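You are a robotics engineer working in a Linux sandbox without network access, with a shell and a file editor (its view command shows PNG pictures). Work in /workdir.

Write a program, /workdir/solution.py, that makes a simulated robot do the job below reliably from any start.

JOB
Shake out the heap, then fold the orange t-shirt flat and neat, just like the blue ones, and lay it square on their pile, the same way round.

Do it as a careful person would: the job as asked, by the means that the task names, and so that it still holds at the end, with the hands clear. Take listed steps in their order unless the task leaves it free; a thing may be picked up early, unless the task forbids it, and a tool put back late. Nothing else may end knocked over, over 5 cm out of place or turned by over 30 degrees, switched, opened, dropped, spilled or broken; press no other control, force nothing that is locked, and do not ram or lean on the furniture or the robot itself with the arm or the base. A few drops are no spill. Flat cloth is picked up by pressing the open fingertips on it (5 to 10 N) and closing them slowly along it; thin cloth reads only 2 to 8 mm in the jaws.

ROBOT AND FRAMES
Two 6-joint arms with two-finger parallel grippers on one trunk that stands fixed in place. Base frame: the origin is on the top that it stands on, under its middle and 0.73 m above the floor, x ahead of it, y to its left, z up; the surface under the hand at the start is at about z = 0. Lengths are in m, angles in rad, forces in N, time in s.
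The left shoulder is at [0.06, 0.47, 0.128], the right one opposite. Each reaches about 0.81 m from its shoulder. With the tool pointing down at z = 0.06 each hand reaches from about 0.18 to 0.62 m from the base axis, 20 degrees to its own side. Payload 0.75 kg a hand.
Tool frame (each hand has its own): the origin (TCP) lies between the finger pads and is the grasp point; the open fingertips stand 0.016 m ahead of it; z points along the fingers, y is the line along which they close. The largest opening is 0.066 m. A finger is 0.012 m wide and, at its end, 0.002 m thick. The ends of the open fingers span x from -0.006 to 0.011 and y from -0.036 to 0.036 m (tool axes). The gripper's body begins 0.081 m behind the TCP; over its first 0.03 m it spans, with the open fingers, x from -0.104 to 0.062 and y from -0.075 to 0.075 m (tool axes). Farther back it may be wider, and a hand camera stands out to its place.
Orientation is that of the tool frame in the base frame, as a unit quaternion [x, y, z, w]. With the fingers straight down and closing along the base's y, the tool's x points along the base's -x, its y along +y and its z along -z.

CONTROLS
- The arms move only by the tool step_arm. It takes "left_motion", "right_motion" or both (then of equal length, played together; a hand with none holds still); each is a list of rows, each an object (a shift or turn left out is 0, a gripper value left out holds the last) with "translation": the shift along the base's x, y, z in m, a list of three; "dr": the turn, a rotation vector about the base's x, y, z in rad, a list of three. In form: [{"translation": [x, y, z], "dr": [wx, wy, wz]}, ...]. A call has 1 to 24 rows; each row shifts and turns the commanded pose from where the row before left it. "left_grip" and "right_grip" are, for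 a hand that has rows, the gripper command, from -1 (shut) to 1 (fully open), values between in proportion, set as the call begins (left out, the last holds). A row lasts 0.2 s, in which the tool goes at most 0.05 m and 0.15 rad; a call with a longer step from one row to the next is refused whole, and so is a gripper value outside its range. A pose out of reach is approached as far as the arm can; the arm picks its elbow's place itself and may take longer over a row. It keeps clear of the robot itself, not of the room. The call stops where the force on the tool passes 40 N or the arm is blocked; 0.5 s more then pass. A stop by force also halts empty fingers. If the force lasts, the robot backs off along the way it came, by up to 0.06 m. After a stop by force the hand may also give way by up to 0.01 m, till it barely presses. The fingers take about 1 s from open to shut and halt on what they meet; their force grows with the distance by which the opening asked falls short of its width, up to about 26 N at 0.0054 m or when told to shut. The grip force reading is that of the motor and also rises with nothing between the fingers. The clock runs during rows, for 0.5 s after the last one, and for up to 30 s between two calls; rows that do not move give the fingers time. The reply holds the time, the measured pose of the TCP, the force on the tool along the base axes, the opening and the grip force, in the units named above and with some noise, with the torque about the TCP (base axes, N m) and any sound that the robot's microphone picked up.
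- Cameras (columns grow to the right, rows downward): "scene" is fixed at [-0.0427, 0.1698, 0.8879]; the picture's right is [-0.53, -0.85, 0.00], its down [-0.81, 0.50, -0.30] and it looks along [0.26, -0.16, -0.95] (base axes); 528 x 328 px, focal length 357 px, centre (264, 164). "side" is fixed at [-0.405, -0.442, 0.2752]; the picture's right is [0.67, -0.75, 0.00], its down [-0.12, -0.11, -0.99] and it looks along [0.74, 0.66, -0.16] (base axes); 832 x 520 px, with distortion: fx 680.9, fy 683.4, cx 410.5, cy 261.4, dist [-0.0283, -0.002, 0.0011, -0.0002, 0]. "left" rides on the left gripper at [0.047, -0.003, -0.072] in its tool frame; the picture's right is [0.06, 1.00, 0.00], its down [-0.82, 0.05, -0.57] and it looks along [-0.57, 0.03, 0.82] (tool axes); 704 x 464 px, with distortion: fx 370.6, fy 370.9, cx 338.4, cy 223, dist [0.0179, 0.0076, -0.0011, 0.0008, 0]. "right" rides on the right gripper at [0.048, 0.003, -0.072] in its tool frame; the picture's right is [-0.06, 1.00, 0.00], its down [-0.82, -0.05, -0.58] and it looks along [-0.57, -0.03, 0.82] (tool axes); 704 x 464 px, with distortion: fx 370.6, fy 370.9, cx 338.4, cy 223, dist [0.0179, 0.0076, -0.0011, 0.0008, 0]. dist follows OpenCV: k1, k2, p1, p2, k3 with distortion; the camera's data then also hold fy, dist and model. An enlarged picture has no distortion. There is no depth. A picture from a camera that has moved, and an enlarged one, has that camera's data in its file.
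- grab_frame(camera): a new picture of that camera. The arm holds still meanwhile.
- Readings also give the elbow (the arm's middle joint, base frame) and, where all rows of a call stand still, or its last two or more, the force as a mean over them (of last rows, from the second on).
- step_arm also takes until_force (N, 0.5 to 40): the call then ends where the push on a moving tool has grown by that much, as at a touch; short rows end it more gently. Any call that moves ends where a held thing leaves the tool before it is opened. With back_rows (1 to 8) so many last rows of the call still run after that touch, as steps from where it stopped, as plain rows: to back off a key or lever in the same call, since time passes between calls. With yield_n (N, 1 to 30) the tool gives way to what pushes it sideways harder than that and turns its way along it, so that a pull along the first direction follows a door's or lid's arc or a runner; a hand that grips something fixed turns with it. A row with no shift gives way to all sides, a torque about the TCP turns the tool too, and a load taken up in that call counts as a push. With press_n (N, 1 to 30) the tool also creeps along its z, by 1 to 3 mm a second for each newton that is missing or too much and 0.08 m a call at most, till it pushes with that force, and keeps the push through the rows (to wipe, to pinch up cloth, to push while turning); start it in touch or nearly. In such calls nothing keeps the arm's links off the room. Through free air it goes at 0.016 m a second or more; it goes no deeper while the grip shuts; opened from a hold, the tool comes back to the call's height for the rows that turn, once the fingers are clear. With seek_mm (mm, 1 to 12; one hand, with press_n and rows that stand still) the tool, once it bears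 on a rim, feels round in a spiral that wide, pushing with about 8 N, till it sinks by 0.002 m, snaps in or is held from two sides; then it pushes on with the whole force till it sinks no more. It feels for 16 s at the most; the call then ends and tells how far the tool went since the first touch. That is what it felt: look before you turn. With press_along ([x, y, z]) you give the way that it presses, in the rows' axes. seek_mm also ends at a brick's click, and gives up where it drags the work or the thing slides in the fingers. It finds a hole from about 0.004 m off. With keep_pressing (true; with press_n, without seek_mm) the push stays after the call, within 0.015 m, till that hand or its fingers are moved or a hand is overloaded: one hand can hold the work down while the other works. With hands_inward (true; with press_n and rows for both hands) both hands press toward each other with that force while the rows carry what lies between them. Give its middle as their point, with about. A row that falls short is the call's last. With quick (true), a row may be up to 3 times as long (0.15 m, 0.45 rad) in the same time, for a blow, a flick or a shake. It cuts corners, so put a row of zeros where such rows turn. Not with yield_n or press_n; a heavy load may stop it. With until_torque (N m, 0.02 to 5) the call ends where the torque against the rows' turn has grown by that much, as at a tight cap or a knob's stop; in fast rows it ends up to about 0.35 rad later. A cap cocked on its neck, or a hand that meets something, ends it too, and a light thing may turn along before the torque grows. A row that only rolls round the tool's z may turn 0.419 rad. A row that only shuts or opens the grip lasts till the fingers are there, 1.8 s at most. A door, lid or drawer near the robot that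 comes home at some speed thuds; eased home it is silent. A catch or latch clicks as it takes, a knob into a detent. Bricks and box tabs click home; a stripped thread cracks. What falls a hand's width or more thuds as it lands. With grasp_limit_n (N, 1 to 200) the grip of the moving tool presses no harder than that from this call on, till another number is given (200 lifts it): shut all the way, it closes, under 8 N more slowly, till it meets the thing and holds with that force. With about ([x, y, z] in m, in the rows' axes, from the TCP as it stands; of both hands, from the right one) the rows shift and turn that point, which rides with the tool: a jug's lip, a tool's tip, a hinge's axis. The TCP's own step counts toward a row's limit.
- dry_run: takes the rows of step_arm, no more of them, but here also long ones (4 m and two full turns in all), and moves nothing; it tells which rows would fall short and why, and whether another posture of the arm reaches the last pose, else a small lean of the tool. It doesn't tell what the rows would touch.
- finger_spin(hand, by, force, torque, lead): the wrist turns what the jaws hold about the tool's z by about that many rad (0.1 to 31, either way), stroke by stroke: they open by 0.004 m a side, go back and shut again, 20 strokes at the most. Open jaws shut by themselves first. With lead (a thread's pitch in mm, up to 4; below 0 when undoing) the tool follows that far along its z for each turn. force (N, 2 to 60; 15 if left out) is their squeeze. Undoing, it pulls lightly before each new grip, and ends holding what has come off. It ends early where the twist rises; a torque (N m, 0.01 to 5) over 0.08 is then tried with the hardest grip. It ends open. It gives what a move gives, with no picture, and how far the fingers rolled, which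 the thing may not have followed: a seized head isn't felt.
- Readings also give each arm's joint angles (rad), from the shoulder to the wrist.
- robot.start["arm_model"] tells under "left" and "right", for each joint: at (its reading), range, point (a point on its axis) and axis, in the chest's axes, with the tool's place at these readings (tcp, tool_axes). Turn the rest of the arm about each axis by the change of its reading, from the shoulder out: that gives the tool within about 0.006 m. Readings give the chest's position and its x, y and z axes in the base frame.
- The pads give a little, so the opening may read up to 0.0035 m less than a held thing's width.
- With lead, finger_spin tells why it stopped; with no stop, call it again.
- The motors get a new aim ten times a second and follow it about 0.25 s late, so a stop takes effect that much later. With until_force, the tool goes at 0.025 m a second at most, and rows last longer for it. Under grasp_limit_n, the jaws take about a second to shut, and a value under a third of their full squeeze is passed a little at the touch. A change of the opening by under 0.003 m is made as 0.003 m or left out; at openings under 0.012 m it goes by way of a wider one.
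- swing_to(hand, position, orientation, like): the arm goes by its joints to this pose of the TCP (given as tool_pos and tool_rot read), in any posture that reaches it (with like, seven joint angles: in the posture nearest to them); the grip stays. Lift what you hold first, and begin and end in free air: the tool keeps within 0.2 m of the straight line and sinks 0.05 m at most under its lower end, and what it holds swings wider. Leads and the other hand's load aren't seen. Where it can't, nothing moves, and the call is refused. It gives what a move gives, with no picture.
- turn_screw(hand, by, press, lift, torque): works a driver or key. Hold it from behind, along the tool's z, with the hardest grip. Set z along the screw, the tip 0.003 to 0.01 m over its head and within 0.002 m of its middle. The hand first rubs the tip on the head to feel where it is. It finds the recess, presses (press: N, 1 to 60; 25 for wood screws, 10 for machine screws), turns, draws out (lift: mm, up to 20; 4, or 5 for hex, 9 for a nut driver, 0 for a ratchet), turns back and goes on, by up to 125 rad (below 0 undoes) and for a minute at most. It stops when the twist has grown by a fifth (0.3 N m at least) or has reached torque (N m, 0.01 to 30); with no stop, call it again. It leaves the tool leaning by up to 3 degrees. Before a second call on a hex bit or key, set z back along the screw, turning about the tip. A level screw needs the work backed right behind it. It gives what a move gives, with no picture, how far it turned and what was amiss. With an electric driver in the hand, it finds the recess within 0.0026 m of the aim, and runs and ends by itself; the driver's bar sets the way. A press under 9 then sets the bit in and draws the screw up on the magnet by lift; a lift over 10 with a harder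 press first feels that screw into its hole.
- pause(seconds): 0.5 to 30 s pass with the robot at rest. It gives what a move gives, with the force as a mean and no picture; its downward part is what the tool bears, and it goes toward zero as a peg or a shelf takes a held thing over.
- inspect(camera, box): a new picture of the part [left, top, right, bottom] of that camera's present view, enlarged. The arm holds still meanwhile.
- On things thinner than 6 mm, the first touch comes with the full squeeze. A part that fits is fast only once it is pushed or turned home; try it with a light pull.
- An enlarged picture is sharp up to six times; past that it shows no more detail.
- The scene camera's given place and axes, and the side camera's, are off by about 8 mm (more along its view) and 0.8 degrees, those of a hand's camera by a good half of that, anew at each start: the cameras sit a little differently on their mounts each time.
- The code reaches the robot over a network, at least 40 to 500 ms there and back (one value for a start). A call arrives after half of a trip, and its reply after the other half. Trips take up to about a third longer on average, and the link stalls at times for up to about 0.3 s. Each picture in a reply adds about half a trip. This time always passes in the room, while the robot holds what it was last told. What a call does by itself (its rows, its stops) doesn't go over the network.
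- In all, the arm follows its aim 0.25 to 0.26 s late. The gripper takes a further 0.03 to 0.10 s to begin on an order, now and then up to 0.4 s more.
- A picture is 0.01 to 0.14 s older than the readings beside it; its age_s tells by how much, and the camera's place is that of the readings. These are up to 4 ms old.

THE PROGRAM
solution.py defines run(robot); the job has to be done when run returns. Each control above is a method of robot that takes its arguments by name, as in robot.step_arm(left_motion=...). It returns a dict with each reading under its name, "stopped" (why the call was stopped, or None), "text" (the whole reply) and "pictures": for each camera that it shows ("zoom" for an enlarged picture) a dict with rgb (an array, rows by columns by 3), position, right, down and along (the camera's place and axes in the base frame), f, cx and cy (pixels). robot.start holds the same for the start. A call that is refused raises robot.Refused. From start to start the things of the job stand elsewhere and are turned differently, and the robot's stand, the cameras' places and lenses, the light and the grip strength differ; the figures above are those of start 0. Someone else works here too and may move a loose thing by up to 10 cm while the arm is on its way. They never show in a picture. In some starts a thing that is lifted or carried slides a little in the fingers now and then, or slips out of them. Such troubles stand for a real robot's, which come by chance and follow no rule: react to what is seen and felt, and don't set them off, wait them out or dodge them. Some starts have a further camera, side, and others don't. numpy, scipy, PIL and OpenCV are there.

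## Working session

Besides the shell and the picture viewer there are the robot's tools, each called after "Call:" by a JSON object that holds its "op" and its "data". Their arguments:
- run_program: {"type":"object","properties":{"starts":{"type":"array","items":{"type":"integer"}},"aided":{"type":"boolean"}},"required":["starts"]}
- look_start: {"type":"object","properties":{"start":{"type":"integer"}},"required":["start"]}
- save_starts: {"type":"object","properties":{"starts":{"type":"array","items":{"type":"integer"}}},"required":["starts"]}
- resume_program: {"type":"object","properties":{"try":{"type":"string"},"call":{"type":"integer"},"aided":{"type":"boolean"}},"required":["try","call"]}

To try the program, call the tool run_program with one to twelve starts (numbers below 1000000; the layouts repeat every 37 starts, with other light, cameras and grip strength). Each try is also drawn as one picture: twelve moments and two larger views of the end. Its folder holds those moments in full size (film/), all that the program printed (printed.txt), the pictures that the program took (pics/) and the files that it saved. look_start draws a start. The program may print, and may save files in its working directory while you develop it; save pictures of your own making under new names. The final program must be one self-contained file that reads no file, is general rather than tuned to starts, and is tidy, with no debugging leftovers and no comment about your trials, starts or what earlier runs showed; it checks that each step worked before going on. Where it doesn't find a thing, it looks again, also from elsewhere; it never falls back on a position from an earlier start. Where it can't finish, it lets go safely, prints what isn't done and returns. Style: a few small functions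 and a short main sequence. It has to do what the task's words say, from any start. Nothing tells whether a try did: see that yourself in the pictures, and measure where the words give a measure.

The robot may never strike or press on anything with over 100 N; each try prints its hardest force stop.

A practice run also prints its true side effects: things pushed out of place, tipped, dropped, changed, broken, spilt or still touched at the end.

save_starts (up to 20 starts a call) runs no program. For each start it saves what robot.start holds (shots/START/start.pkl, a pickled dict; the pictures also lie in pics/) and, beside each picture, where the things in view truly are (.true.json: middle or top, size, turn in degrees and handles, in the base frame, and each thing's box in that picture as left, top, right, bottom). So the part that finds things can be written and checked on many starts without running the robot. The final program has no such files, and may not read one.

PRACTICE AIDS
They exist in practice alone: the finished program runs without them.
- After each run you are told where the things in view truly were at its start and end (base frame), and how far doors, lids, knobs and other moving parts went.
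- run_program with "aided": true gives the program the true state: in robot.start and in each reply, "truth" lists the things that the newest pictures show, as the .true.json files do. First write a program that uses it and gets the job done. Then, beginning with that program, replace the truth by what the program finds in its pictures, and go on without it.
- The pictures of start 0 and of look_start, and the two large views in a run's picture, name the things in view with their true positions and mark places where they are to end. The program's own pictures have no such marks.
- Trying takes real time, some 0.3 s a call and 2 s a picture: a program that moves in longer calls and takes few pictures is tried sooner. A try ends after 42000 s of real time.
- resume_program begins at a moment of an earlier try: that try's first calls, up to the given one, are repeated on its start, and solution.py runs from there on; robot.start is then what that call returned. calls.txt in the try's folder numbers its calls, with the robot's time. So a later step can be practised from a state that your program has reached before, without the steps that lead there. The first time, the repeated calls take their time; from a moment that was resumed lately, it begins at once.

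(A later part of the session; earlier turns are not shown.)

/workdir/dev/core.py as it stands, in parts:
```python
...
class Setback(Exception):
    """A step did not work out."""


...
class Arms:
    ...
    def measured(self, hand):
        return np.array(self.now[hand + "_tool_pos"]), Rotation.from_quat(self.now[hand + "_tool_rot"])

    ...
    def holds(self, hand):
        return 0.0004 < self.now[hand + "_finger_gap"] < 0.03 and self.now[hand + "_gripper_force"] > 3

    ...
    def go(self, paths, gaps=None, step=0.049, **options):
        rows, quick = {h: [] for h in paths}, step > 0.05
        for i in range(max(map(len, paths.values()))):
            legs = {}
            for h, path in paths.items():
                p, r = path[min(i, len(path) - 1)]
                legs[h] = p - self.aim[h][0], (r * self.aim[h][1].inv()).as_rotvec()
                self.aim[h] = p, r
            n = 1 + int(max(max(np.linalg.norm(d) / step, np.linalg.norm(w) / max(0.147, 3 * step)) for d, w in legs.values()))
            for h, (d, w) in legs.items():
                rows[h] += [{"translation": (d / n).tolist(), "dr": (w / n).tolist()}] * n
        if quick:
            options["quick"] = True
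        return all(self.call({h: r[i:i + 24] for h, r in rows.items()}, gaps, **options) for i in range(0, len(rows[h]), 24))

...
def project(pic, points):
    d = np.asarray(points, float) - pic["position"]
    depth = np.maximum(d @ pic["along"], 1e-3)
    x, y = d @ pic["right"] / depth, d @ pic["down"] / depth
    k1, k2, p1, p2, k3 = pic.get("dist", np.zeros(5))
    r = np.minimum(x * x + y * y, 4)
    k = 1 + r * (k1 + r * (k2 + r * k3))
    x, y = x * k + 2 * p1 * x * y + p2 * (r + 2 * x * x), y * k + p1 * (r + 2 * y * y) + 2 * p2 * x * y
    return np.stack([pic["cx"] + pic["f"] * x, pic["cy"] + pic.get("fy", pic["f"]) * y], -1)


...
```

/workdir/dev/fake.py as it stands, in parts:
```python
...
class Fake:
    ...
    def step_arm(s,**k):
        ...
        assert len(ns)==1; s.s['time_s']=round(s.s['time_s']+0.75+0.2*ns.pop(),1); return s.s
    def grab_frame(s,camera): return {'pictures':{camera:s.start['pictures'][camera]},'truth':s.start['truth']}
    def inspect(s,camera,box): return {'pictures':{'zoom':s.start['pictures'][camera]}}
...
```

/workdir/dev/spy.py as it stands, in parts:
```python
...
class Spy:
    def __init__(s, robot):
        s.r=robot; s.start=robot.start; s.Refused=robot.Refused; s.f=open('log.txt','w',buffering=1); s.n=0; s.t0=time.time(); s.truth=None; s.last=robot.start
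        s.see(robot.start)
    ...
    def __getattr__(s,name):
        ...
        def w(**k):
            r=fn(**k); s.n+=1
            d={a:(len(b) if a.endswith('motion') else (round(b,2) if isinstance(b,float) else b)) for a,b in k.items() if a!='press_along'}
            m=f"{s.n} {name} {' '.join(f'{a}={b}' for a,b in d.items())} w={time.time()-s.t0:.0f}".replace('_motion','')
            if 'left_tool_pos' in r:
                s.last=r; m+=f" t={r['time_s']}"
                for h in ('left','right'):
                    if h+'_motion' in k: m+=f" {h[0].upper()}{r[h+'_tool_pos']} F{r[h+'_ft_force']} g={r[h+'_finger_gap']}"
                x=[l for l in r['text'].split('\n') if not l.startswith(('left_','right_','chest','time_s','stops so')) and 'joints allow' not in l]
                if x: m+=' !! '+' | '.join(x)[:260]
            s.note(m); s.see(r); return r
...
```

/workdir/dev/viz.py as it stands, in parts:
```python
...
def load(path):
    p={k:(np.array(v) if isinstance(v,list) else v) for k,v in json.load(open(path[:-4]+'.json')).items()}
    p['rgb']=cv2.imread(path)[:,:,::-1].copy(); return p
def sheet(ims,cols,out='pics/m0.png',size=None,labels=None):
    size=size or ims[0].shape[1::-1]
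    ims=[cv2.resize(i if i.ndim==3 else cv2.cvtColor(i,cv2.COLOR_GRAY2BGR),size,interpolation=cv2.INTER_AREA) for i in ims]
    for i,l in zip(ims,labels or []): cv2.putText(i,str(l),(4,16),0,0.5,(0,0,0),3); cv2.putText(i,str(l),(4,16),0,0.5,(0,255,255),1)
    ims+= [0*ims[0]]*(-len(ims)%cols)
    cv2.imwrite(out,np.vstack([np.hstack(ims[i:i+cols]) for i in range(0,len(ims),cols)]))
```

View /workdir/pics/m0.png

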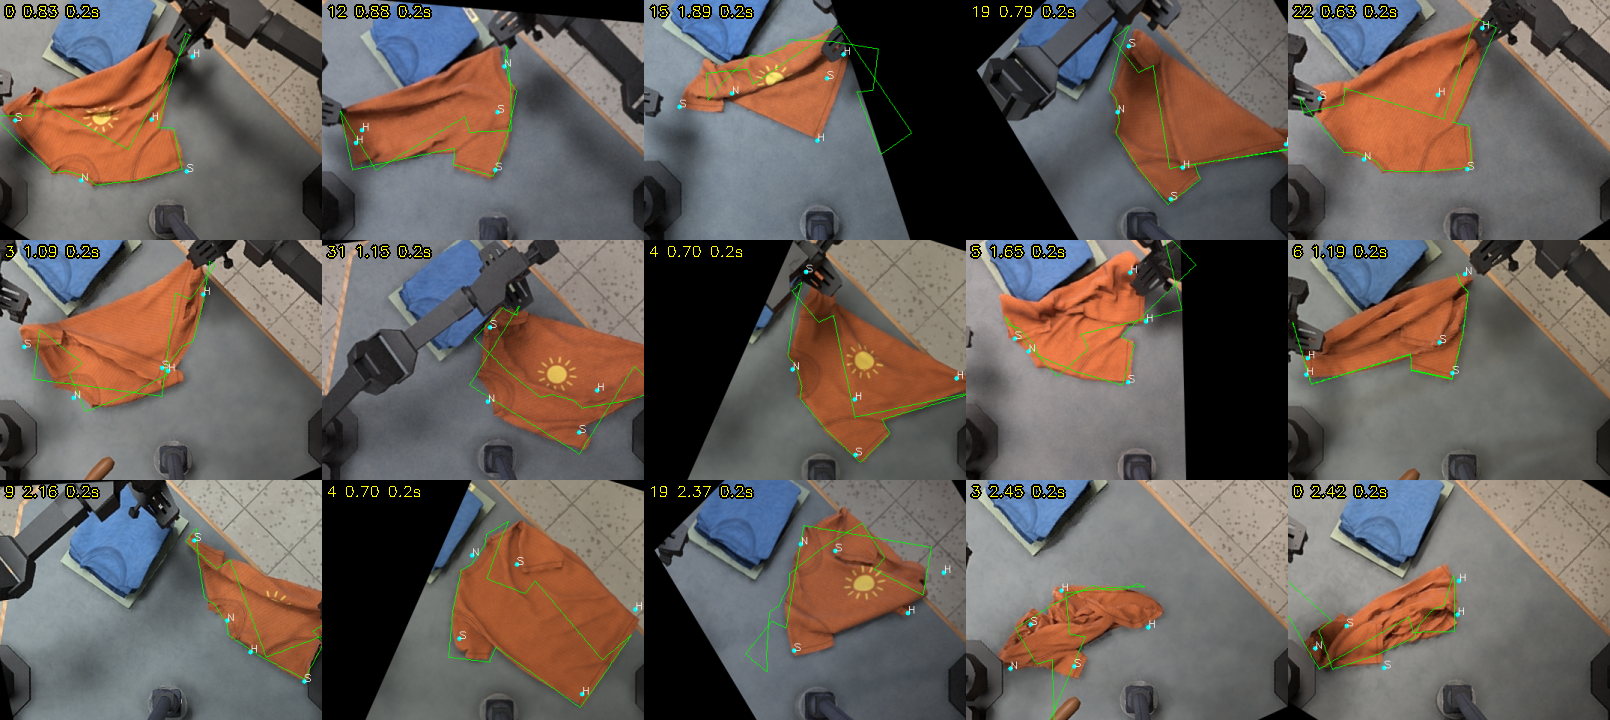

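```bash
cd /workdir && cat > dev/job.py <<'E'
"""Shake out the orange t-shirt, fold it like the blue ones and lay it on their pile."""
from collections import namedtuple

import cv2
import numpy as np
from numpy.linalg import norm
from scipy import ndimage
from scipy.spatial.transform import Rotation

HANDS = ("left", "right")
OTHER = {"left": "right", "right": "left"}
SIDE = {"left": 1.0, "right": -1.0}
SHOULDER = {h: np.array([0.06, 0.47 * SIDE[h], 0.128]) for h in HANDS}
LIMB, WRIST_REACH, WRIST_BEND, HAND_LENGTH, TIP, FULL_GAP = 0.303, 0.57, 2.0, 0.216, 0.016, 0.066

# Pictures are resampled onto this map of the table.
CELL = 0.002
GRID = np.stack(np.meshgrid(np.arange(0.9, -0.2, -CELL), np.arange(0.6, -0.5, -CELL), indexing="ij"), -1)

# The flat shirt, as (across, toward the hem) from its middle.
HALF_LENGTH, FOLD_LINE = 0.236, 0.1
HALF = np.array([(0.03, -0.222), (0.058, -0.236), (0.16, -0.191), (0.268, -0.128), (0.215, -0.031),
                 (0.173, -0.041), (0.173, 0.236)])
OUTLINE = np.vstack([HALF, HALF[::-1] * (-1, 1)])
HOLDS = np.array([(0.158, 0.218), (0.215, -0.143)])  # hem corner, sleeve


class Setback(Exception):
    """A step did not work out."""


def note(*a): pass


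def require(condition, complaint):
    if not condition:
        raise Setback(complaint)


# ---------------------------------------------------------------- geometry

def at(xy, z):
    return np.array([xy[0], xy[1], z])


def direction(v):
    return np.arctan2(v[1], v[0])


def heading(angle):
    return np.stack([np.cos(angle), np.sin(angle)], -1)


def turned(points, angle):
    return points[..., :1] * heading(angle) + points[..., 1:] * heading(angle + np.pi / 2)


def reach(hand, xy):
    return norm(xy - SHOULDER[hand][:2], axis=-1)


def along(polygon, step):
    return np.vstack([np.linspace(p, q, 1 + int(norm(q - p) / step), endpoint=False)
                      for p, q in zip(polygon, np.roll(polygon, -1, 0))])


class Site(namedtuple("Site", "middle angle hem_hand")):
    """A shirt lying crosswise before the robot, its hem toward one hand."""

    def point(self, away, toward_hem):
        return self.middle + turned(np.array([away, toward_hem * SIDE[self.hem_hand]]), self.angle)

    def yaw(self, hand):
        return self.angle - SIDE[hand] * np.pi / 2

    def holds(self):
        return zip((self.hem_hand, OTHER[self.hem_hand]), HOLDS)


# ---------------------------------------------------------------- pictures

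def cells(points):
    return np.rint((GRID[0, 0] - points) / CELL).astype(np.int32)


def sample(field, points):
    i = np.clip(cells(points), 0, np.array(field.shape) - 1)
    return field[i[..., 0], i[..., 1]]


def filled(polygon):
    return cv2.fillPoly(np.zeros(GRID.shape[:2], np.uint8), [cells(polygon)[:, ::-1].copy()], 1) > 0


def depth_in(mask):
    """Distance from the mask's edge, positive inside."""
    inside, outside = (cv2.distanceTransform(m.astype(np.uint8), cv2.DIST_L2, 5).clip(0.5, 999) for m in (mask, ~mask))
    return (inside - outside) * CELL


def grown(mask, by):
    return depth_in(mask) > -by


def largest(mask):
    labels, count = ndimage.label(ndimage.binary_opening(mask, iterations=2))
    return ndimage.binary_fill_holes(labels == 1 + np.argmax(np.bincount(labels.ravel(), minlength=2)[1:]))


def project(pic, points):
    d = points - pic["position"]
    depth = np.maximum(d @ pic["along"], 1e-3)
    x, y = d @ pic["right"] / depth, d @ pic["down"] / depth
    k1, k2 = pic.get("dist", (0, 0))[:2]
    r = np.minimum(x * x + y * y, 4)
    k = 1 + r * (k1 + r * k2)
    return np.stack([pic["cx"] + pic["f"] * x * k, pic["cy"] + pic.get("fy", pic["f"]) * y * k], -1)


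def top_view(pic, z=0.005, rows=None):
    """The picture (or its first rows) as a map of the plane at height z; black where it shows nothing."""
    uv = project(pic, np.dstack([GRID, np.full(GRID.shape[:2], z)])).astype(np.float32) - 0.5
    return cv2.remap(np.maximum(pic["rgb"][:rows], 1), uv[..., 0], uv[..., 1], cv2.INTER_LINEAR)


def channels(view):
    return cv2.GaussianBlur(view.astype(np.float32), (0, 0), 0.7).transpose(2, 0, 1)


def orange(view):
    r, g, b = channels(view)
    return (r > 0.98 * g) & (r > 1.7 * b) & (r > 35)


def shows_print(view, cloth):
    r, g, b = channels(view)
    return np.sum((g > 0.72 * r) & (g > 1.5 * b) & grown(cloth, -0.01)) * CELL ** 2 > 2e-4


def free_table(view, cloth):
    """The plain surface that the cloth lies on."""
    log = np.log(view.astype(np.float32) + 12)
    slope = np.max([ndimage.gaussian_gradient_magnitude(log[..., c], 1.5) for c in range(3)], 0)
    plain = ((slope < 0.03) | grown(cloth, 0.022)) & view.any(2)
    labels, _ = ndimage.label(ndimage.binary_opening(plain, iterations=4))
    return grown(grown(labels == np.bincount(labels[cloth]).argmax(), 0.012), -0.006)


# ---------------------------------------------------------------- the shirt's outline
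# A fit is (x, y, turn, fold normal, fold distance): the flat shirt, folded over along at most one line.

MAP_MIDDLE = GRID.mean((0, 1))
PATTERN = depth_in(filled(OUTLINE + MAP_MIDDLE))
RIM = along(OUTLINE, 0.03)


def past_fold(fit, q):
    normal = heading(fit[..., 3:4])
    return q[..., :1] * normal[..., :1] + q[..., 1:] * normal[..., 1:] - fit[..., None, 4:], normal


def placed(fit, q):
    d, normal = past_fold(fit, q)
    return turned(q - 2 * np.maximum(d, 0) * normal, fit[..., 2:3]) + fit[..., None, :2]


def fit_depth(fit, points):
    q = turned(points - fit[..., None, :2], -fit[..., 2:3])
    d, normal = past_fold(fit, q)
    layers = sample(PATTERN, q + MAP_MIDDLE), sample(PATTERN, q - 2 * d * normal + MAP_MIDDLE)
    return np.minimum(-d[..., 0], np.maximum(*layers))


def search(cost, seeds, spread, breadth=300, rounds=50):
    """Minimise cost by shrinking random steps from the best of the seeds."""
    rng, costs = np.random.default_rng(0), cost(seeds)
    for keep, scale in zip(np.geomspace(breadth, 6, rounds).astype(int), np.geomspace(1, 0.05, rounds)):
        seeds, costs = seeds[np.argsort(costs)[:keep]], np.sort(costs)[:keep]
        trials = seeds + rng.normal(size=(max(3, breadth // keep), *seeds.shape)) * spread * scale
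        trials, costs = np.vstack([seeds[None], trials]), np.vstack([costs, cost(trials)])
        seeds, costs = trials[costs.argmin(0), np.arange(len(seeds))], costs.min(0)
    return seeds[costs.argmin()], costs.min()


def misfit(*distances):
    return sum(np.log1p((d / 0.008) ** 2).mean(-1) for d in distances)


def edge_points(mask, hidden):
    edge = GRID[mask & ~ndimage.binary_erosion(mask) & ~grown(hidden & ~mask, 0.006)]
    require(len(edge) > 50, "too little of the cloth's edge is in view")
    return np.random.default_rng(0).permutation(edge)[:130]


def fit_shirt(cloth, hidden):
    edge, outside = edge_points(cloth, hidden), np.maximum(-depth_in(cloth | hidden), 0)
    seeds = np.random.default_rng(0).uniform([-0.04, -0.04, 0, 0, 0], [0.04, 0.04, 2 * np.pi, 2 * np.pi, 0.55], (9000, 5))
    seeds[:, 4] **= 2
    seeds[:, :2] += GRID[cloth].mean(0) - placed(seeds, 0.75 * RIM).mean(1)
    return search(lambda f: misfit(fit_depth(f, edge), sample(outside, placed(f, RIM))),
                  seeds, [0.02, 0.02, 0.15, 0.2, 0.025], 600)


def site_of(fit):
    return Site(fit[:2], np.arctan(np.tan(fit[2])), "left" if np.cos(fit[2]) > 0 else "right")


# ---------------------------------------------------------------- the table

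class Table:
    """What the scene camera shows of the table, with the hands out of the way."""

    def __init__(self, robot):
        self.robot = robot
        view = self.view()
        heap = largest(orange(view) & (GRID[..., 0] > -0.03))
        require(heap.sum() * CELL ** 2 > 0.004, "the orange shirt is not in view")
        self.clutter = grown(orange(view) & ~grown(heap, 0.016), 0.004)
        self.seen = depth_in(view.any(2))
        self.free = free_table(view, heap)
        self.room = np.min([depth_in(self.free | (self.seen < 0.012)), norm(GRID, axis=2) - 0.05,
                            *(reach(h, GRID) - 0.11 for h in HANDS)], 0)
        self.sites = {h: self.best_site(h) for h in HANDS}

    def view(self):
        return top_view(self.robot.grab_frame(camera="scene")["pictures"]["scene"])

    def look(self):
        view = self.view()
        cloth = largest(orange(view) & ~self.clutter)
        require(cloth.sum() * CELL ** 2 > 0.003, "the orange shirt is not in view")
        return cloth, view

    def best_site(self, hem_hand):
        """Where the spread shirt has most room, is in view, and all its folds are in reach."""
        def cost(p):
            site = Site(p[..., :2], p[..., 2], hem_hand)
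            lacks = [0.3 * (0.03 - sample(f, site.point(*q))) for q in RIM[RIM[:, 0] > -0.18][::2] for f in (self.room, self.seen)]
            lacks += [0.02 - sample(self.room, site.point(a, b)) for a in (-0.11, 0.11) for b in np.linspace(-0.23, 0.23, 14)]
            for h, (a, b) in site.holds():
                near, far = site.point(0.02 - a, b), site.point(a, b)
                lacks += [2 * (0.04 - sample(self.room, far)), 2 * (reach(h, far) - 0.56), 0.5 * (0.07 - near[..., 0]),
                          4 * (0.2 - reach(h, near)), 4 * (0.16 - norm(near, axis=-1))]
            lacks += [3 * (reach(hem_hand, site.point(0, -0.19)) - 0.69), 3 * (reach("left", site.middle) - 0.55),
                      4 * (0.19 - np.sum(site.middle * heading(site.angle), -1))]
            return np.sum(np.maximum(lacks, 0) ** 2, 0) + 1e-4 * site.angle ** 2
        seeds = np.random.default_rng(0).uniform([0.1, -0.2, -0.8], [0.4, 0.2, 0.8], (2000, 3))
        p, c = search(cost, seeds, [0.01, 0.01, 0.05], 40, 20)
        note("site", hem_hand, p.round(3), c)
        return Site(p[:2], p[2], hem_hand)

    def can_pinch(self, hand, xy):
        return (sample(self.room, xy) > 0.005) & (abs(reach(hand, xy) - 0.435) < 0.265) & (norm(xy, axis=-1) > 0.11)


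# ---------------------------------------------------------------- the arms

def lean_needed(hand, tip):
    """The least outward lean of the fingers with which the arm gets their tips there."""
    leans = np.linspace(0, 2, 201)
    out = reach(hand, tip[:2]) - HAND_LENGTH * np.sin(leans)
    up = tip[2] - SHOULDER[hand][2] + HAND_LENGTH * np.cos(leans)
    span = np.hypot(out, up)
    bend = np.pi - leans - np.arctan2(out, up) - np.arccos(np.minimum(span / (2 * LIMB), 1))
    return leans[np.argmin(np.maximum(span - WRIST_REACH, 0) + np.maximum(bend - WRIST_BEND, 0))]


class Arms:
    """Both arms, moved by the places of their fingertips."""

    def __init__(self, robot):
        self.robot, self.now = robot, robot.start
        self.aim = {h: self.measured(h) for h in HANDS}
        self.offset = {h: np.zeros(2) for h in HANDS}  # from the scene camera's map to each hand's own

    def measured(self, hand):
        return np.array(self.now[hand + "_tool_pos"]), Rotation.from_quat(self.now[hand + "_tool_rot"])

    def tip(self, hand):
        p, r = self.measured(hand)
        return p + r.apply([0, 0, TIP]) - at(self.offset[hand], 0)

    def holds(self, hand):
        return 0.0004 < self.now[hand + "_finger_gap"] < 0.035 and self.now[hand + "_gripper_force"] > 3

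    def pose(self, hand, xy, z, yaw=None, tilt=(0, 0)):
        """Fingertips at (xy, z), closing across the heading yaw and pointing down, or toward tilt by its length."""
        arm = at(xy + self.offset[hand], z) - SHOULDER[hand]
        tip = SHOULDER[hand] + arm * min(1, (WRIST_REACH + HAND_LENGTH - 0.01) / norm(arm))
        x, y = tilt + lean_needed(hand, tip) * heading(direction(arm))
        r = Rotation.from_rotvec([y, -x, 0]) * Rotation.from_euler("ZY", [direction(arm) if yaw is None else yaw, np.pi])
        return tip - r.apply([0, 0, TIP]), r

    def raised(self, hand, by):
        return self.aim[hand][0] + [0, 0, by], self.aim[hand][1]

    def parked(self, hand):
        return self.pose(hand, (0.29, 0.42 * SIDE[hand]), 0.18)

    def call(self, rows, gap, **options):
        grips = {} if gap is None else {h + "_grip": 2 * gap / FULL_GAP - 1 for h in rows}
        self.now = self.robot.step_arm(**{h + "_motion": r for h, r in rows.items()}, **grips, **options)
        strayed = False
        for h in rows:
            (p, r), (aim, turn) = self.measured(h), self.aim[h]
            for row in rows[h]:
                aim, turn = aim + row["translation"], Rotation.from_rotvec(row["dr"]) * turn
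            if "press_n" in options:
                aim[2] = p[2] - 0.006
            strayed |= norm(aim - p) > 0.05
            lost = self.now["stopped"] or norm(aim - p) > 0.03 or (r * turn.inv()).magnitude() > 0.1
            self.aim[h] = (p, r) if lost else (p + np.clip(aim - p, -0.008, 0.008), turn)
        require(not self.now["stopped"] and not strayed, self.now["stopped"] or "an arm fell short of its aim")

    def go(self, paths, gap=None, step=0.049, **options):
        """Lead each hand through its list of poses, the hands keeping time with each other."""
        rows, last = {h: [] for h in paths}, dict(self.aim)
        for i in range(max(map(len, paths.values()))):
            goal = {h: path[min(i, len(path) - 1)] for h, path in paths.items()}
            legs = {h: (p - last[h][0], (r * last[h][1].inv()).as_rotvec()) for h, (p, r) in goal.items()}
            n = 1 + int(max(max(norm(d) / step, norm(w) / max(0.147, 3 * step)) for d, w in legs.values()))
            for h, (d, w) in legs.items():
                rows[h] += [{"translation": (d / n).tolist(), "dr": (w / n).tolist()}] * n
            last = goal
        if step > 0.05:
            options["quick"] = True
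        for i in range(0, max(map(len, rows.values())), 24):
            self.call({h: r[i:i + 24] for h, r in rows.items()}, gap, **options)

    def carry(self, paths, **options):
        self.go(paths, **options)
        require(all(map(self.holds, paths)), "the cloth slipped from the fingers")

    def let_go(self, hands=HANDS, gap=0.035):
        self.go({h: [self.raised(h, 0.001), self.raised(h, 0.002), self.raised(h, max(0, 0.12 - self.tip(h)[2])), self.parked(h)]
                 for h in hands}, gap, 0.07)

    def sight(self, hand, xy, cloth, z):
        """Match the hand camera's view of the cloth near xy with the map, and so correct that hand's offset."""
        pic = self.robot.grab_frame(camera=hand)["pictures"][hand]
        above_fingers = int(project(pic, self.tip(hand) + at(self.offset[hand], 0))[1] - 0.11 * pic["f"])
        found = orange(top_view(pic, z))
        known = (found | grown(top_view(pic, z, above_fingers).any(2), -0.003)) & (norm(GRID - xy - self.offset[hand], axis=2) < 0.09)
        steps = np.arange(-0.04, 0.041, CELL)
        shifts = np.stack(np.meshgrid(steps, steps), -1).reshape(-1, 2)
        wrong = (sample(cloth, GRID[known][::3] - shifts[:, None]) != found[known][::3]).mean(1)
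        best = np.argmin(wrong + 30 * np.sum((shifts - self.offset[hand]) ** 2, 1))
        note("sight", hand, xy.round(3), shifts[best].round(3), round(wrong[best], 3))
        require(wrong[best] < 0.2 and found[known].mean() > 0.05, "the cloth is not where it was seen")
        self.offset[hand] = shifts[best]

    def pinch(self, spots, cloth=None, gap=0.036, z=0.0):
        """Press the open fingertips on each hand's (place, yaw) and close them; True if all hold cloth."""
        def above(height):
            return {h: [self.pose(h, xy, z + height, yaw if reach(h, xy) < 0.59 else None)] for h, (xy, yaw) in spots.items()}
        self.go({h: above(0.12)[h] + above(0.07)[h] for h in spots}, gap, 0.07)
        for h in spots if cloth is not None else ():
            self.sight(h, spots[h][0], cloth, z + 0.005)
        press = dict(press_n=5, press_along=[0, 0, -1])
        self.go({h: above(0.025)[h] + 6 * above(0.01)[h] for h in spots}, **press)
        self.go({h: [self.raised(h, -0.0002 * i) for i in range(1, 3 + int(gap / 0.013))] for h in spots}, 0, **press)
        return all(map(self.holds, spots))


# ---------------------------------------------------------------- spreading

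def far_tip(table, cloth, hand, origin):
    """A spot just inside that end of the cloth which is farthest from origin."""
    points = GRID[cloth]
    points = points[table.can_pinch(hand, points)]
    require(len(points), "the shirt is out of reach")
    tip = points[norm(points - origin, axis=1).argmax()]
    inward = points[norm(points - tip, axis=1) < 0.05].mean(0) - tip
    return tip + 0.016 * heading(direction(inward))


def trail(arms, hand, middle, length):
    """Let the shirt hang from one hand and draw it out on the table toward that hand's side."""
    way = (0.08, 0.3), (0, length + 0.03), (0.04, length - 0.07), (0.25, length - 0.28)
    arms.carry({hand: [arms.pose(hand, middle + (0, y * SIDE[hand]), z) for y, z in way]}, step=0.07)


def take_far_tip(arms, table, hand, origin):
    for _ in range(3):
        cloth, _ = table.look()
        spot = far_tip(table, cloth, hand, origin)
        note("tip", spot)
        require(norm(spot - arms.tip(OTHER[hand])[:2]) > 0.17, "the shirt hangs bunched up")
        if arms.pinch({hand: (spot, None)}, cloth, 0.04):
            return
        arms.let_go([hand])
    raise Setback("the end of the shirt could not be picked up")


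def shake_and_lay(arms, site, grips):
    """Lift the shirt, shake it and draw it onto the table toward the robot.

    grips gives for each hand its place along the site, how far the cloth hangs below it and where it ends."""
    def way(points):
        return {h: [arms.pose(h, site.point(a, b), z, site.yaw(h)) for a, z in points(drop, end)] for h, (b, drop, end) in grips.items()}
    lift = way(lambda drop, end: [(0.15, drop + 0.05)])
    arms.carry({h: [arms.raised(h, max(0, 0.12 - arms.tip(h)[2]))] + lift[h] for h in HANDS}, step=0.07)
    arms.carry(way(lambda drop, end: [(0.21, drop + 0.08), (0.13, drop + 0.03)] * 2 + [(0.21, drop + 0.08)]), step=0.13)
    arms.carry(way(lambda drop, end: [(0.34, drop + 0.05), (0.33, drop), (end + 0.04, 0.06), (end, 0.035)]))


def shake_out(arms, table, cloth):
    """Go hand over hand to two far ends of the shirt, shake it between them and lay it down."""
    site = table.sites["right"]
    middle = np.clip(site.middle, (0.18, -0.04), (0.22, 0.04))
    spot = GRID.reshape(-1, 2)[np.argmax(depth_in(cloth) * table.can_pinch("right", GRID))]
    require(any(arms.pinch({"right": (spot, None)}, gap=0.04, z=z) for z in (0.055, 0)), "the heap could not be picked up")
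    trail(arms, "right", middle, 0.36)
    arms.let_go(["right"])
    take_far_tip(arms, table, "left", middle - (0, 0.5))
    trail(arms, "left", middle, 0.55)
    take_far_tip(arms, table, "right", middle + (0, 0.5))
    span = min(0.48, 1.22 * norm(arms.tip("left") - arms.tip("right")))
    note("span", span)
    shake_and_lay(arms, site, {"right": (span / 2, 0.36, -0.11), "left": (-span / 2, 0.36, -0.11)})
    arms.go({h: [arms.pose(h, site.point(-0.115, -SIDE[h] * (span / 2 - 0.01)), 0.012, site.yaw(h))] for h in HANDS})
    arms.let_go()


def open_side(table, cloth, fit):
    """Spots for both hands on the hem corner and sleeve of a side that lies open, or None."""
    depth, choices = depth_in(cloth), []
    points = GRID[cloth]
    for holds in (HOLDS, HOLDS * (-1, 1)):
        d, normal = past_fold(fit, holds)
        covered = (sample(PATTERN, holds - 2 * d * normal + MAP_MIDDLE) > -0.015) & (abs(d[:, 0]) > 0.07)
        buried = max(abs(sample(depth, placed(fit, RIM[norm(RIM - q, axis=1) < 0.06]))).mean() for q in holds)
        spots = [points[np.argmin(norm(points - p, axis=1) + 2 * abs(depth[cloth] - 0.015))] for p in placed(fit, holds)]
        note("side", covered, round(buried, 3), np.round(spots, 3).tolist())
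        if covered.any() or buried > 0.025 or norm(spots[0] - spots[1]) < 0.3:
            continue
        for hands in (HANDS, HANDS[::-1]):
            if all(map(table.can_pinch, hands, spots)):
                grips = {h: (p, direction(q - p)) for h, p, q in zip(hands, spots, spots[::-1])}
                choices.append((10 * buried + max(map(reach, hands, spots)), grips))
    return min(choices, key=lambda c: c[0])[1] if choices else None


def fold_side(arms, site, sign):
    """Turn the held side of the shirt (the far one if sign is 1) over onto its middle."""
    paths = {}
    for h, (a, b) in site.holds():
        flap = a - FOLD_LINE
        paths[h] = [arms.pose(h, site.point(sign * (FOLD_LINE + flap * np.cos(t)), b), 0.018 + 0.65 * flap * np.sin(t),
                              site.yaw(h), sign * 0.17 * t * heading(site.angle)) for t in np.linspace(0, np.pi, 6)[1:]]
    arms.carry(paths, step=0.035)
    arms.let_go()


def spread_face_down(arms, table):
    """Get the shirt flat on its front with the near side folded in and both hands on the far side."""
    face_down = False
    for _ in range(5):
        cloth, _ = table.look()
        fit, cost = fit_shirt(cloth, ~table.free)
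        note("fit", fit.round(3).tolist(), round(cost, 2), "area", round(cloth.sum() * CELL ** 2, 3))
        whole = cloth | (fit_depth(fit, GRID) > 0) & (table.seen < 0.006)
        spots = open_side(table, whole, fit) if cost < 1.7 and cloth.sum() * CELL ** 2 > 0.06 else None
        if not spots:
            face_down = False
            shake_out(arms, table, cloth)
            continue
        if not arms.pinch(spots, whole):
            arms.let_go()
            continue
        if face_down and cost < 0.9:
            return site_of(fit)
        site = table.sites[next(iter(spots))]
        squeeze = min(0.985, (norm(arms.tip("left") - arms.tip("right")) + 0.01) / norm(HOLDS[0] - HOLDS[1]))
        shake_and_lay(arms, site, {h: (b * squeeze, a + 0.27, 0.015 - a) for h, (a, b) in site.holds()})
        cloth, view = table.look()
        hands = np.any([norm(GRID - arms.tip(h)[:2], axis=2) < 0.1 for h in HANDS], 0)
        fit, cost = fit_shirt(cloth, ~table.free | hands)
        face_down = not shows_print(view, cloth) and cost < 0.9
        note("laid", fit.round(3).tolist(), round(cost, 2), "print", shows_print(view, cloth), "squeeze", squeeze)
        fold_side(arms, site_of(fit) if cost < 0.9 and norm(fit[:2] - site.middle) < 0.07 else site, -1)
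    raise Setback("the shirt would not lie flat")


def fold_in_half(arms, table, site):
    hand, (cloth, _) = site.hem_hand, table.look()
    require(arms.pinch({hand: (site.point(0, HALF_LENGTH - 0.02), site.yaw(hand))}, cloth, FULL_GAP), "the hem could not be picked up")
    arms.carry({hand: [arms.pose(hand, site.point(0, 0.015 + 0.2 * np.cos(t)), 0.025 + 0.15 * np.sin(t), site.yaw(hand))
                       for t in np.linspace(0, np.pi, 9)[1:]]}, step=0.04)
    arms.let_go([hand], FULL_GAP)


def main(robot):
    arms = Arms(robot)
    arms.go({h: [arms.pose(h, (0.3, 0.52 * SIDE[h]), 0.24)] for h in HANDS})
    table = Table(robot)
    for _ in range(2):
        try:
            site = spread_face_down(arms, table)
            fold_side(arms, site, 1)
            fold_in_half(arms, table, site)
            table.look()
            return
        except Setback as e:
            note("SETBACK", e)
            arms.let_go()
E
cat > solution.py <<'E'
import sys,traceback; sys.path.insert(0,'/workdir/dev')
import job
from spy import Spy
def run(robot):
    robot=Spy(robot,limit=150); job.note=robot.note
    try: job.main(robot)
    except Exception: robot.note(traceback.format_exc()[-600:]); print('EXC')
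E
python3 - <<'E'
s=open('/workdir/dev/spy.py').read()
s=s.replace("def __init__(s, robot):\n","def __init__(s, robot, limit=1e9):\n        s.limit=limit\n").replace("            r=fn(**k); s.n+=1","            if s.last['time_s']-s.start['time_s']>s.limit and name=='step_arm': raise TimeoutError\n            r=fn(**k); s.n+=1")
open('/workdir/dev/spy.py','w').write(s)
E
python3 - <<'E'
import json
for n in range(37):
    for c in ('scene','side'):
        for t in json.load(open(f'/workdir/shots/{n}/pics/000_{c}.true.json'))['things']:
            if 'crank' in t['name'] and n in (3,0,9): print(n,t)
E
```

```text
(no output)
```

```bash
cd /workdir && rm -f pics/m0.png; cat > dev/fake.py <<'E'
"""Kinematic stand-in with a scripted cloth, only to catch coding errors before a slow run."""
import pickle, json, sys, os, numpy as np, cv2, time
sys.path.insert(0,'/workdir/dev')
from scipy.spatial.transform import Rotation as R
import job, viz
from job import *
def ik(h,p,r):
    w=np.array(p)-r.apply([0,0,0.2])-SHOULDER[h]; b=np.arctan2(w[1],w[0]); d=norm(w)
    f=np.arctan2(np.hypot(*w[:2]),w[2])+np.arccos(min(1,d/0.606)); z=(R.from_euler('ZY',[b,f]).inv()*r).apply([0,0,1])
    return d,np.arccos(z[2]),np.arctan2(z[1],z[0]),np.hypot(*w[:2])
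class Fake:
    class Refused(Exception): pass
    def __init__(s,n):
        s.start=pickle.load(open(f'/workdir/shots/{n}/start.pkl','rb')); s.s=dict(s.start); s.s['text']=''; s.warn=[]; s.trace={h:[] for h in HANDS}
        v=top_view(viz.load(f'/workdir/runs/007_start{n}/pics/002_scene.png')); s.cloth=largest(orange(v)&(GRID[...,0]>-0.03))
        s.bg=cv2.inpaint(v,grown(s.cloth,0.03).astype('u1'),5,cv2.INPAINT_NS); s.bg[~grown(v.any(2),-0.004)]=110; s.v=v
    def step_arm(s,**k):
        s.s=dict(s.s); m=3 if k.get('quick') else 1; ns=set()
        for h in HANDS:
            rows=k.get(h+'_motion')
            if rows is None: assert h+'_grip' not in k; continue
            assert 1<=len(rows)<=24; ns.add(len(rows)); json.dumps(k)
            for r in rows:
                d,w=np.array(r.get('translation',[0,0,0])),np.array(r.get('dr',[0,0,0.]))
                assert norm(d)<=0.05*m and norm(w)<=0.15*m,(d,w)
                p=s.s[h+'_tool_pos']=(s.s[h+'_tool_pos']+d).round(5).tolist(); rot=R.from_rotvec(w)*R.from_quat(s.s[h+'_tool_rot']); s.s[h+'_tool_rot']=rot.as_quat().tolist()
                dd,pitch,roll,rad=ik(h,p,rot); s.trace[h].append(p)
                if not(0.15<dd<0.597 and 0.15<pitch<2.15 and abs(roll)<1.7 and rad>0.04): s.warn.append((s.s['time_s'],h[0],np.round([dd,pitch,roll,rad],2).tolist(),np.round(p,2).tolist()))
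            if h+'_grip' in k:
                assert -1<=k[h+'_grip']<=1; s.s[h+'_finger_gap']=max(0.003,(k[h+'_grip']+1)*0.033); s.s[h+'_gripper_force']=26 if k[h+'_grip']==-1 else 0
        assert len(ns)==1; s.s['time_s']=round(s.s['time_s']+0.75+0.2*ns.pop(),1); return s.s
    def grab_frame(s,camera):
        p=dict(s.start['pictures'][camera])
        if camera in HANDS:
            r=R.from_quat(s.s[camera+'_tool_rot'])*R.from_quat(s.start[camera+'_tool_rot']).inv()
            p['position']=s.s[camera+'_tool_pos']+r.apply(p['position']-s.start[camera+'_tool_pos'])
            for a in('right','down','along'): p[a]=r.apply(p[a])
        H,W=p['rgb'].shape[:2]; u,v=np.meshgrid(np.arange(W)+.5,np.arange(H)+.5)
        d=((u-p['cx'])/p['f'])[...,None]*p['right']+((v-p['cy'])/p['f'])[...,None]*p['down']+p['along']
        P=(p['position']+d*((0.005-p['position'][2])/np.minimum(d[...,2:],-1e-3)))[...,:2]-((0.012,-0.008) if camera in HANDS else 0)
        t=s.bg.copy(); t[s.cloth]=(200,100,50); c=((GRID[0,0]-P)/CELL).astype('f4')
        p['rgb']=cv2.remap(t,c[...,1],c[...,0],cv2.INTER_LINEAR,borderMode=cv2.BORDER_REPLICATE); return {'pictures':{camera:p}}
def after(name,fn):
    f=getattr(job,name)
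    def w(*a,**k): r=f(*a,**k); fn(*a,**k); return r
    setattr(job,name,w)
def flat(site,rho): 
    th=site.angle+(0 if site.hem_hand=='left' else np.pi); return fit_depth(np.array([*site.middle,th,np.pi if site.hem_hand=='left' else 0,rho]),GRID)>0
def trailed(arms,h,middle,length): arms.robot.cloth=norm((GRID-middle-(0,0.12*SIDE[h]))/(0.07,0.14),axis=2)<1
def laid(arms,site,grips):
    if abs(grips['left'][1]-grips['right'][1])>1e-6: arms.robot.cloth=flat(site,0.3); return
    H,S=np.array([0.158,0.218]),np.array([-0.25,-0.12]); hh=HANDS[arms.robot.variant]; a,b=arms.tip(hh)[:2],arms.tip(OTHER[hh])[:2]
    if hh=='right': H,S=H*(-1,1),S*(-1,1)
    th=direction(b-a)-direction(S-H); n=heading(direction(S-H)+np.pi/2); n*=np.sign(n[1])
    arms.robot.cloth=fit_depth(np.array([*(a-turned(H,th)),th,direction(n),n@H]),GRID)>0; arms.robot.D=arms.robot.cloth
def folded(arms,site,sign): arms.robot.cloth=flat(site,0.1)&((GRID-site.middle)@heading(site.angle)<(0.1 if sign>0 else 1)); arms.robot.site=site
after('trail',trailed); after('shake_and_lay',laid); after('fold_side',folded)
if __name__=='__main__':
    ims=[];L=[]
    for i,n in enumerate(sys.argv[1:]):
        log=[]; job.note=lambda *a:log.append(' '.join(map(str,a)))
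        f=Fake(int(n.rstrip('lr'))); f.variant=int(n[-1]=='r'); t=time.time(); job.main(f)
        print(n,'t',f.s['time_s'],'cpu',round(time.time()-t),[l for l in log if l.startswith(('SETBACK','site '+HANDS[f.variant]))],len(f.warn),list({w[0]:w for w in f.warn}.values())[:4])
        open('/tmp/fake.log','w').write('\n'.join(log))
        o=f.v[:,:,::-1].copy()
        for m,c in((f.D,(255,0,255)),(flat(f.site,0.3),(0,255,0))): o[m&~ndimage.binary_erosion(m,iterations=2)]=c
        for h,c in zip(HANDS,((255,255,0),(0,255,255))): cv2.polylines(o,[cells(np.array(f.trace[h])[:,:2])[:,::-1].copy()],False,c,1)
        ims.append(o[110:500]);L.append(n)
    viz.sheet(ims,4,'/workdir/pics/m0.png',size=(385,273),labels=L)
E
python3 dev/fake.py 22l 22r 0l 0r 9l 9r 5l 5r 4l 4r 24l 19r; cat /tmp/fake.log
```

```text
22l t 94.5 cpu 5 ['site left [0.225 0.024 0.177] 0.00022562578525031515'] 2 [(52.5, 'r', [0.6, 1.68, -0.0, 0.56], [0.43, -0.03, 0.14]), (57.5, 'r', [0.57, 0.03, -0.0, 0.46], [0.58, -0.08, 0.53])]
22r t 96.1 cpu 5 ['site right [ 0.213  0.008 -0.295] 0.0011508963999153111'] 1 [(59.0, 'r', [0.57, 0.03, -0.0, 0.46], [0.58, -0.08, 0.53])]
0l t 94.5 cpu 4 ['site left [0.221 0.026 0.187] 0.0008103064624656578'] 1 [(57.5, 'r', [0.57, 0.03, 0.0, 0.46], [0.57, -0.07, 0.53])]
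0r t 94.2 cpu 4 ['site right [ 0.184 -0.031 -0.308] 0.005952667458960678'] 4 [(56.9, 'l', [0.54, 0.13, 0.3, 0.44], [0.51, 0.02, 0.46])]
9l t 434.8 cpu 12 ['site left [ 0.196 -0.011  0.266] 0.005348153043729632', 'SETBACK the shirt would not lie flat', 'SETBACK the shirt would not lie flat'] 0 []
site left [ 0.196 -0.011  0.266] 0.005348153043729632
site right [0.17  0.064 0.321] 0.01753700605727162
fit [-0.109, -0.225, 1.005, 3.608, 0.04] 1.52 area 0.03
tip [0.1866 0.0424]
sight left [0.187 0.042] [ 0.012 -0.008] 0.0
tip [0.1866 0.0376]
sight right [0.187 0.038] [ 0.012 -0.008] 0.0
span 0.44291043236532596
fit [0.141, 0.012, 1.195, 2.269, 0.065] 0.02 area 0.12
side [False False] 0.002 [[0.008, 0.24], [0.352, 0.158]]
side [ True False] 0.087 [[0.248, 0.148], [0.194, -0.24]]
tip [0.1866 0.0424]
sight left [0.187 0.042] [ 0.012 -0.008] 0.0
tip [0.1866 0.0376]
sight right [0.187 0.038] [ 0.012 -0.008] 0.0
span 0.44300449584576446
fit [0.141, 0.012, 1.198, 2.265, 0.066] 0.02 area 0.12
side [False False] 0.002 [[0.008, 0.24], [0.352, 0.16]]
side [ True False] 0.089 [[0.248, 0.148], [0.196, -0.238]]
tip [0.1866 0.0424]
sight left [0.187 0.042] [ 0.012 -0.008] 0.0
tip [0.1866 0.0376]
sight right [0.187 0.038] [ 0.012 -0.008] 0.0
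span 0.4429170671165427
fit [0.14, 0.012, 1.195, 2.269, 0.065] 0.02 area 0.12
side [False False] 0.002 [[0.008, 0.24], [0.352, 0.16]]
side [ True False] 0.087 [[0.248, 0.148], [0.194, -0.24]]
tip [0.1866 0.0424]
sight left [0.187 0.042] [ 0.012 -0.008] 0.0
tip [0.1866 0.0376]
sight right [0.187 0.038] [ 0.012 -0.008] 0.0
span 0.4429235060251375
fit [0.14, 0.012, 1.193, 2.27, 0.065] 0.02 area 0.12
side [False False] 0.002 [[0.008, 0.24], [0.352, 0.158]]
side [ True False] 0.087 [[0.25, 0.148], [0.194, -0.24]]
tip [0.1866 0.0424]
sight left [0.187 0.042] [ 0.012 -0.008] 0.0
tip [0.1866 0.0376]
sight right [0.187 0.038] [ 0.012 -0.008] 0.0
span 0.44283616986849655
SETBACK the shirt would not lie flat
fit [0.141, 0.012, 1.194, 2.267, 0.066] 0.02 area 0.12
side [False False] 0.002 [[0.008, 0.24], [0.352, 0.16]]
side [ True False] 0.088 [[0.25, 0.148], [0.194, -0.24]]
tip [0.1866 0.0424]
sight left [0.187 0.042] [ 0.012 -0.008] 0.0
tip [0.1866 0.0376]
sight right [0.187 0.038] [ 0.012 -0.008] 0.0
span 0.4427386099995797
fit [0.14, 0.012, 1.194, 2.267, 0.065] 0.02 area 0.12
side [False False] 0.002 [[0.008, 0.24], [0.352, 0.16]]
side [ True False] 0.088 [[0.25, 0.148], [0.194, -0.24]]
tip [0.1866 0.0424]
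sight left [0.187 0.042] [ 0.012 -0.008] 0.0
tip [0.1866 0.0376]
sight right [0.187 0.038] [ 0.012 -0.008] 0.0
span 0.44260002487433275
fit [0.142, 0.012, 1.198, 2.264, 0.066] 0.02 area 0.12
side [False False] 0.003 [[0.008, 0.24], [0.352, 0.16]]
side [ True False] 0.089 [[0.25, 0.148], [0.196, -0.24]]
tip [0.1866 0.0424]
sight left [0.187 0.042] [ 0.012 -0.008] 0.0
tip [0.1866 0.0376]
sight right [0.187 0.038] [ 0.012 -0.008] 0.0
span 0.4425233496635403
fit [0.141, 0.012, 1.195, 2.266, 0.066] 0.02 area 0.12
side [False False] 0.003 [[0.008, 0.24], [0.352, 0.16]]
side [ True False] 0.089 [[0.25, 0.148], [0.194, -0.24]]
tip [0.1866 0.0424]
sight left [0.187 0.042] [ 0.012 -0.008] 0.0
tip [0.1866 0.0376]
sight right [0.187 0.038] [ 0.012 -0.008] 0.0
span 0.44250418740409675
fit [0.142, 0.012, 1.196, 2.266, 0.066] 0.02 area 0.12
side [False False] 0.002 [[0.008, 0.24], [0.352, 0.16]]
side [ True False] 0.088 [[0.25, 0.148], [0.196, -0.24]]
tip [0.1866 0.0424]
sight left [0.187 0.042] [ 0.012 -0.008] 0.0
tip [0.1866 0.0376]
sight right [0.187 0.038] [ 0.012 -0.008] 0.0
span 0.44240103208649956
SETBACK the shirt would not lie flatTraceback (most recent call last):
  File "/workdir/dev/fake.py", line 66, in <module>
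    for m,c in((f.D,(255,0,255)),(flat(f.site,0.3),(0,255,0))): o[m&~ndimage.binary_erosion(m,iterations=2)]=c
                                       ^^^^^^
AttributeError: 'Fake' object has no attribute 'site'
```

```bash
cd /workdir && python3 - <<'E'
s=open('dev/job.py').read()
a=s.index('    def best_site(self'); b=s.index('    def can_pinch')
s=s[:a]+'''    def best_site(self, lacks, hem_hand):
        def cost(p):
            return np.sum(np.maximum(list(lacks(Site(p[..., :2], p[..., 2], hem_hand))), 0) ** 2, 0) + 1e-3 * p[..., 2] ** 2
        seeds = np.random.default_rng(0).uniform([0.1, -0.2, -0.8], [0.4, 0.2, 0.8], (2000, 3))
        p, c = search(cost, seeds, [0.01, 0.01, 0.05], 40, 20)
        note("site", hem_hand, p.round(3), round(c * 1000, 1))
        return Site(p[:2], p[2], hem_hand)

    def cramped(self, site, outline, ends):
        """By how much a shirt laid at the site lacks room or view, and the hands that lay it lack room or reach."""
        for q in outline:
            yield from (0.3 * (0.03 - sample(field, site.point(*q))) for field in (self.room, self.seen))
        for hand, (a, b) in ends:
            end = site.point(a, b)
            yield from (4 * (0.2 - reach(hand, end)), 4 * (0.16 - norm(end, axis=-1)), 0.5 * (0.07 - end[..., 0]),
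                        0.5 * (reach(hand, site.point(RUN_UP, b)) - 0.66))

    def lacks_to_shake(self, site):
        yield from self.cramped(site, along(np.array([(-0.13, -0.27), (0.2, -0.15), (0.2, 0.15), (-0.13, 0.27)]), 0.06),
                                [("left", (-0.11, 0.24)), ("right", (-0.11, -0.24))])
        for hand in HANDS:
            sleeve = site.point(0.2, -0.12 * SIDE[hand])
            yield from (2 * (0.04 - sample(self.room, sleeve)), 2 * (reach(hand, sleeve) - 0.66))

    def lacks_to_fold(self, site):
        yield from self.cramped(site, RIM[RIM[:, 0] > -0.18][::2], [(h, (0.02 - a, b)) for h, (a, b) in site.holds()])
        yield from (0.02 - sample(self.room, site.point(a, b)) for a in (-0.11, 0.11) for b in np.linspace(-0.23, 0.23, 14))
        for hand, q in site.holds():
            yield from (2 * (0.04 - sample(self.room, site.point(*q))), 2 * (reach(hand, site.point(*q)) - 0.56))
        yield from (3 * (reach(site.hem_hand, site.point(0, -0.19)) - 0.69), 3 * (reach("left", site.middle) - 0.55),
                    4 * (0.19 - np.sum(site.middle * heading(site.angle), -1)))

'''+s[b:]
s=s.replace("self.sites = {h: self.best_site(h) for h in HANDS}","self.shaking_site = self.best_site(self.lacks_to_shake, \"left\")\n        self.sites = {h: self.best_site(self.lacks_to_fold, h) for h in HANDS}")
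s=s.replace("HALF_LENGTH, FOLD_LINE = 0.236, 0.1","HALF_LENGTH, FOLD_LINE, RUN_UP = 0.236, 0.1, 0.34")
s=s.replace('''        arm = at(xy + self.offset[hand], z) - SHOULDER[hand]
        tip = SHOULDER[hand] + arm * min(1, (WRIST_REACH + HAND_LENGTH - 0.01) / norm(arm))
''','''        tip = at(xy + self.offset[hand], z)
        arm = tip - SHOULDER[hand]
''')
s=s.replace('''    lift = way(''','''    start = max(a for a in np.arange(0, RUN_UP, 0.01) if a == 0 or all(
        norm(at(site.point(a, b), drop + 0.03) - SHOULDER[h]) < 0.75 for h, (b, drop, _) in grips.items()))
    lift = way(''')
s=s.replace("[(0.34, drop + 0.05), (0.33, drop), (end","[(start, drop + 0.03), (start, drop), (end")
s=s.replace('''    site = table.sites["right"]
''','''    site = table.shaking_site
''').replace('''{"right": (span / 2, 0.36, -0.11), "left": (-span / 2, 0.36, -0.11)}''','''{h: (SIDE[h] * span / 2, 0.36, -0.11) for h in HANDS}''').replace("-SIDE[h] * (span / 2 - 0.01)","SIDE[h] * (span / 2 - 0.01)")
open('dev/job.py','w').write(s)
s=open('dev/fake.py').read()
s=s.replace("f.variant=int","f.site=Site(np.zeros(2),0,'left'); f.variant=int")
open('dev/fake.py','w').write(s)
E
python3 dev/fake.py 22l 22r 0l 0r 9l 9r 5l 5r 4l 4r 24l 19r; tail -18 /tmp/fake.log
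```

```text
22l t 93.3 cpu 5 ['site left [ 0.163  0.    -0.001] 0.5', 'site left [0.226 0.024 0.176] 0.3'] 0 []
22r t 94.5 cpu 5 ['site right [ 0.207  0.009 -0.249] 1.2'] 1 [(52.5, 'l', [0.6, 1.57, 0.0, 0.56], [0.38, -0.04, 0.14])]
0l t 93.5 cpu 5 ['site left [ 0.139 -0.02   0.065] 1.7', 'site left [0.22  0.026 0.181] 0.9'] 0 []
0r t 93.8 cpu 5 ['site right [ 0.186 -0.027 -0.308] 6.1'] 1 [(51.5, 'l', [0.6, 1.57, 0.0, 0.56], [0.35, -0.05, 0.14])]
9l t 431.4 cpu 12 ['site left [0.084 0.003 0.222] 6.5', 'site left [ 0.193 -0.009  0.241] 5.5', 'SETBACK the shirt would not lie flat', 'SETBACK the shirt would not lie flat'] 0 []
9r t 95.8 cpu 5 ['site right [0.17  0.063 0.323] 17.6'] 0 []
5l t 94.3 cpu 5 ['site left [ 0.194  0.039 -0.306] 6.0', 'site left [0.219 0.033 0.204] 7.5'] 0 []
5r t 95.8 cpu 5 ['site right [0.205 0.026 0.035] 11.2'] 1 [(53.5, 'l', [0.6, 1.5, 0.0, 0.56], [0.05, -0.14, 0.14])]
4l t 93.8 cpu 5 ['site left [ 0.131 -0.025  0.048] 2.0', 'site left [ 0.202 -0.008  0.286] 3.0'] 1 [(51.8, 'r', [0.6, 1.77, -0.0, 0.56], [0.34, 0.01, 0.14])]
4r t 92.8 cpu 5 ['site right [0.188 0.022 0.032] 5.4'] 0 []
24l t 93.8 cpu 5 ['site left [ 0.15  -0.003 -0.039] 2.5', 'site left [0.219 0.009 0.231] 0.9'] 0 []
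19r t 93.3 cpu 5 ['site right [ 0.186 -0.021 -0.329] 8.2'] 1 [(51.3, 'l', [0.6, 1.56, 0.0, 0.56], [0.35, -0.05, 0.14])]
fit [0.006, -0.204, 1.324, 3.613, 0.036] 1.59 area 0.031
tip [ 0.1866 -0.0216]
sight left [ 0.187 -0.022] [ 0.012 -0.008] 0.0
tip [ 0.1827 -0.0281]
sight right [ 0.183 -0.028] [ 0.012 -0.008] 0.0
span 0.44413309581759386
fit [0.092, 0.011, 2.334, 0.871, 0.065] 0.02 area 0.115
side [ True False] 0.085 [[0.24, -0.074], [0.048, 0.264]]
side [False False] 0.002 [[0.056, -0.248], [0.344, -0.046]]
sight right [ 0.056 -0.248] [ 0.012 -0.008] 0.002
sight left [ 0.344 -0.046] [ 0.012 -0.008] 0.001
laid [0.186, -0.022, 2.813, 6.099, 0.325] 0.02 print False squeeze 0.985
fit [0.185, -0.022, 2.813, 6.282, 0.098] 0.02 area 0.135
side [False  True] 0.078 [[0.076, -0.22], [0.27, 0.168]]
side [False False] 0.003 [[0.264, -0.28], [0.434, 0.044]]
sight right [ 0.264 -0.28 ] [ 0.014 -0.008] 0.031
sight left [0.434 0.044] [ 0.012 -0.008] 0.0
sight right [ 0.115 -0.226] [ 0.014 -0.008] 0.001
```

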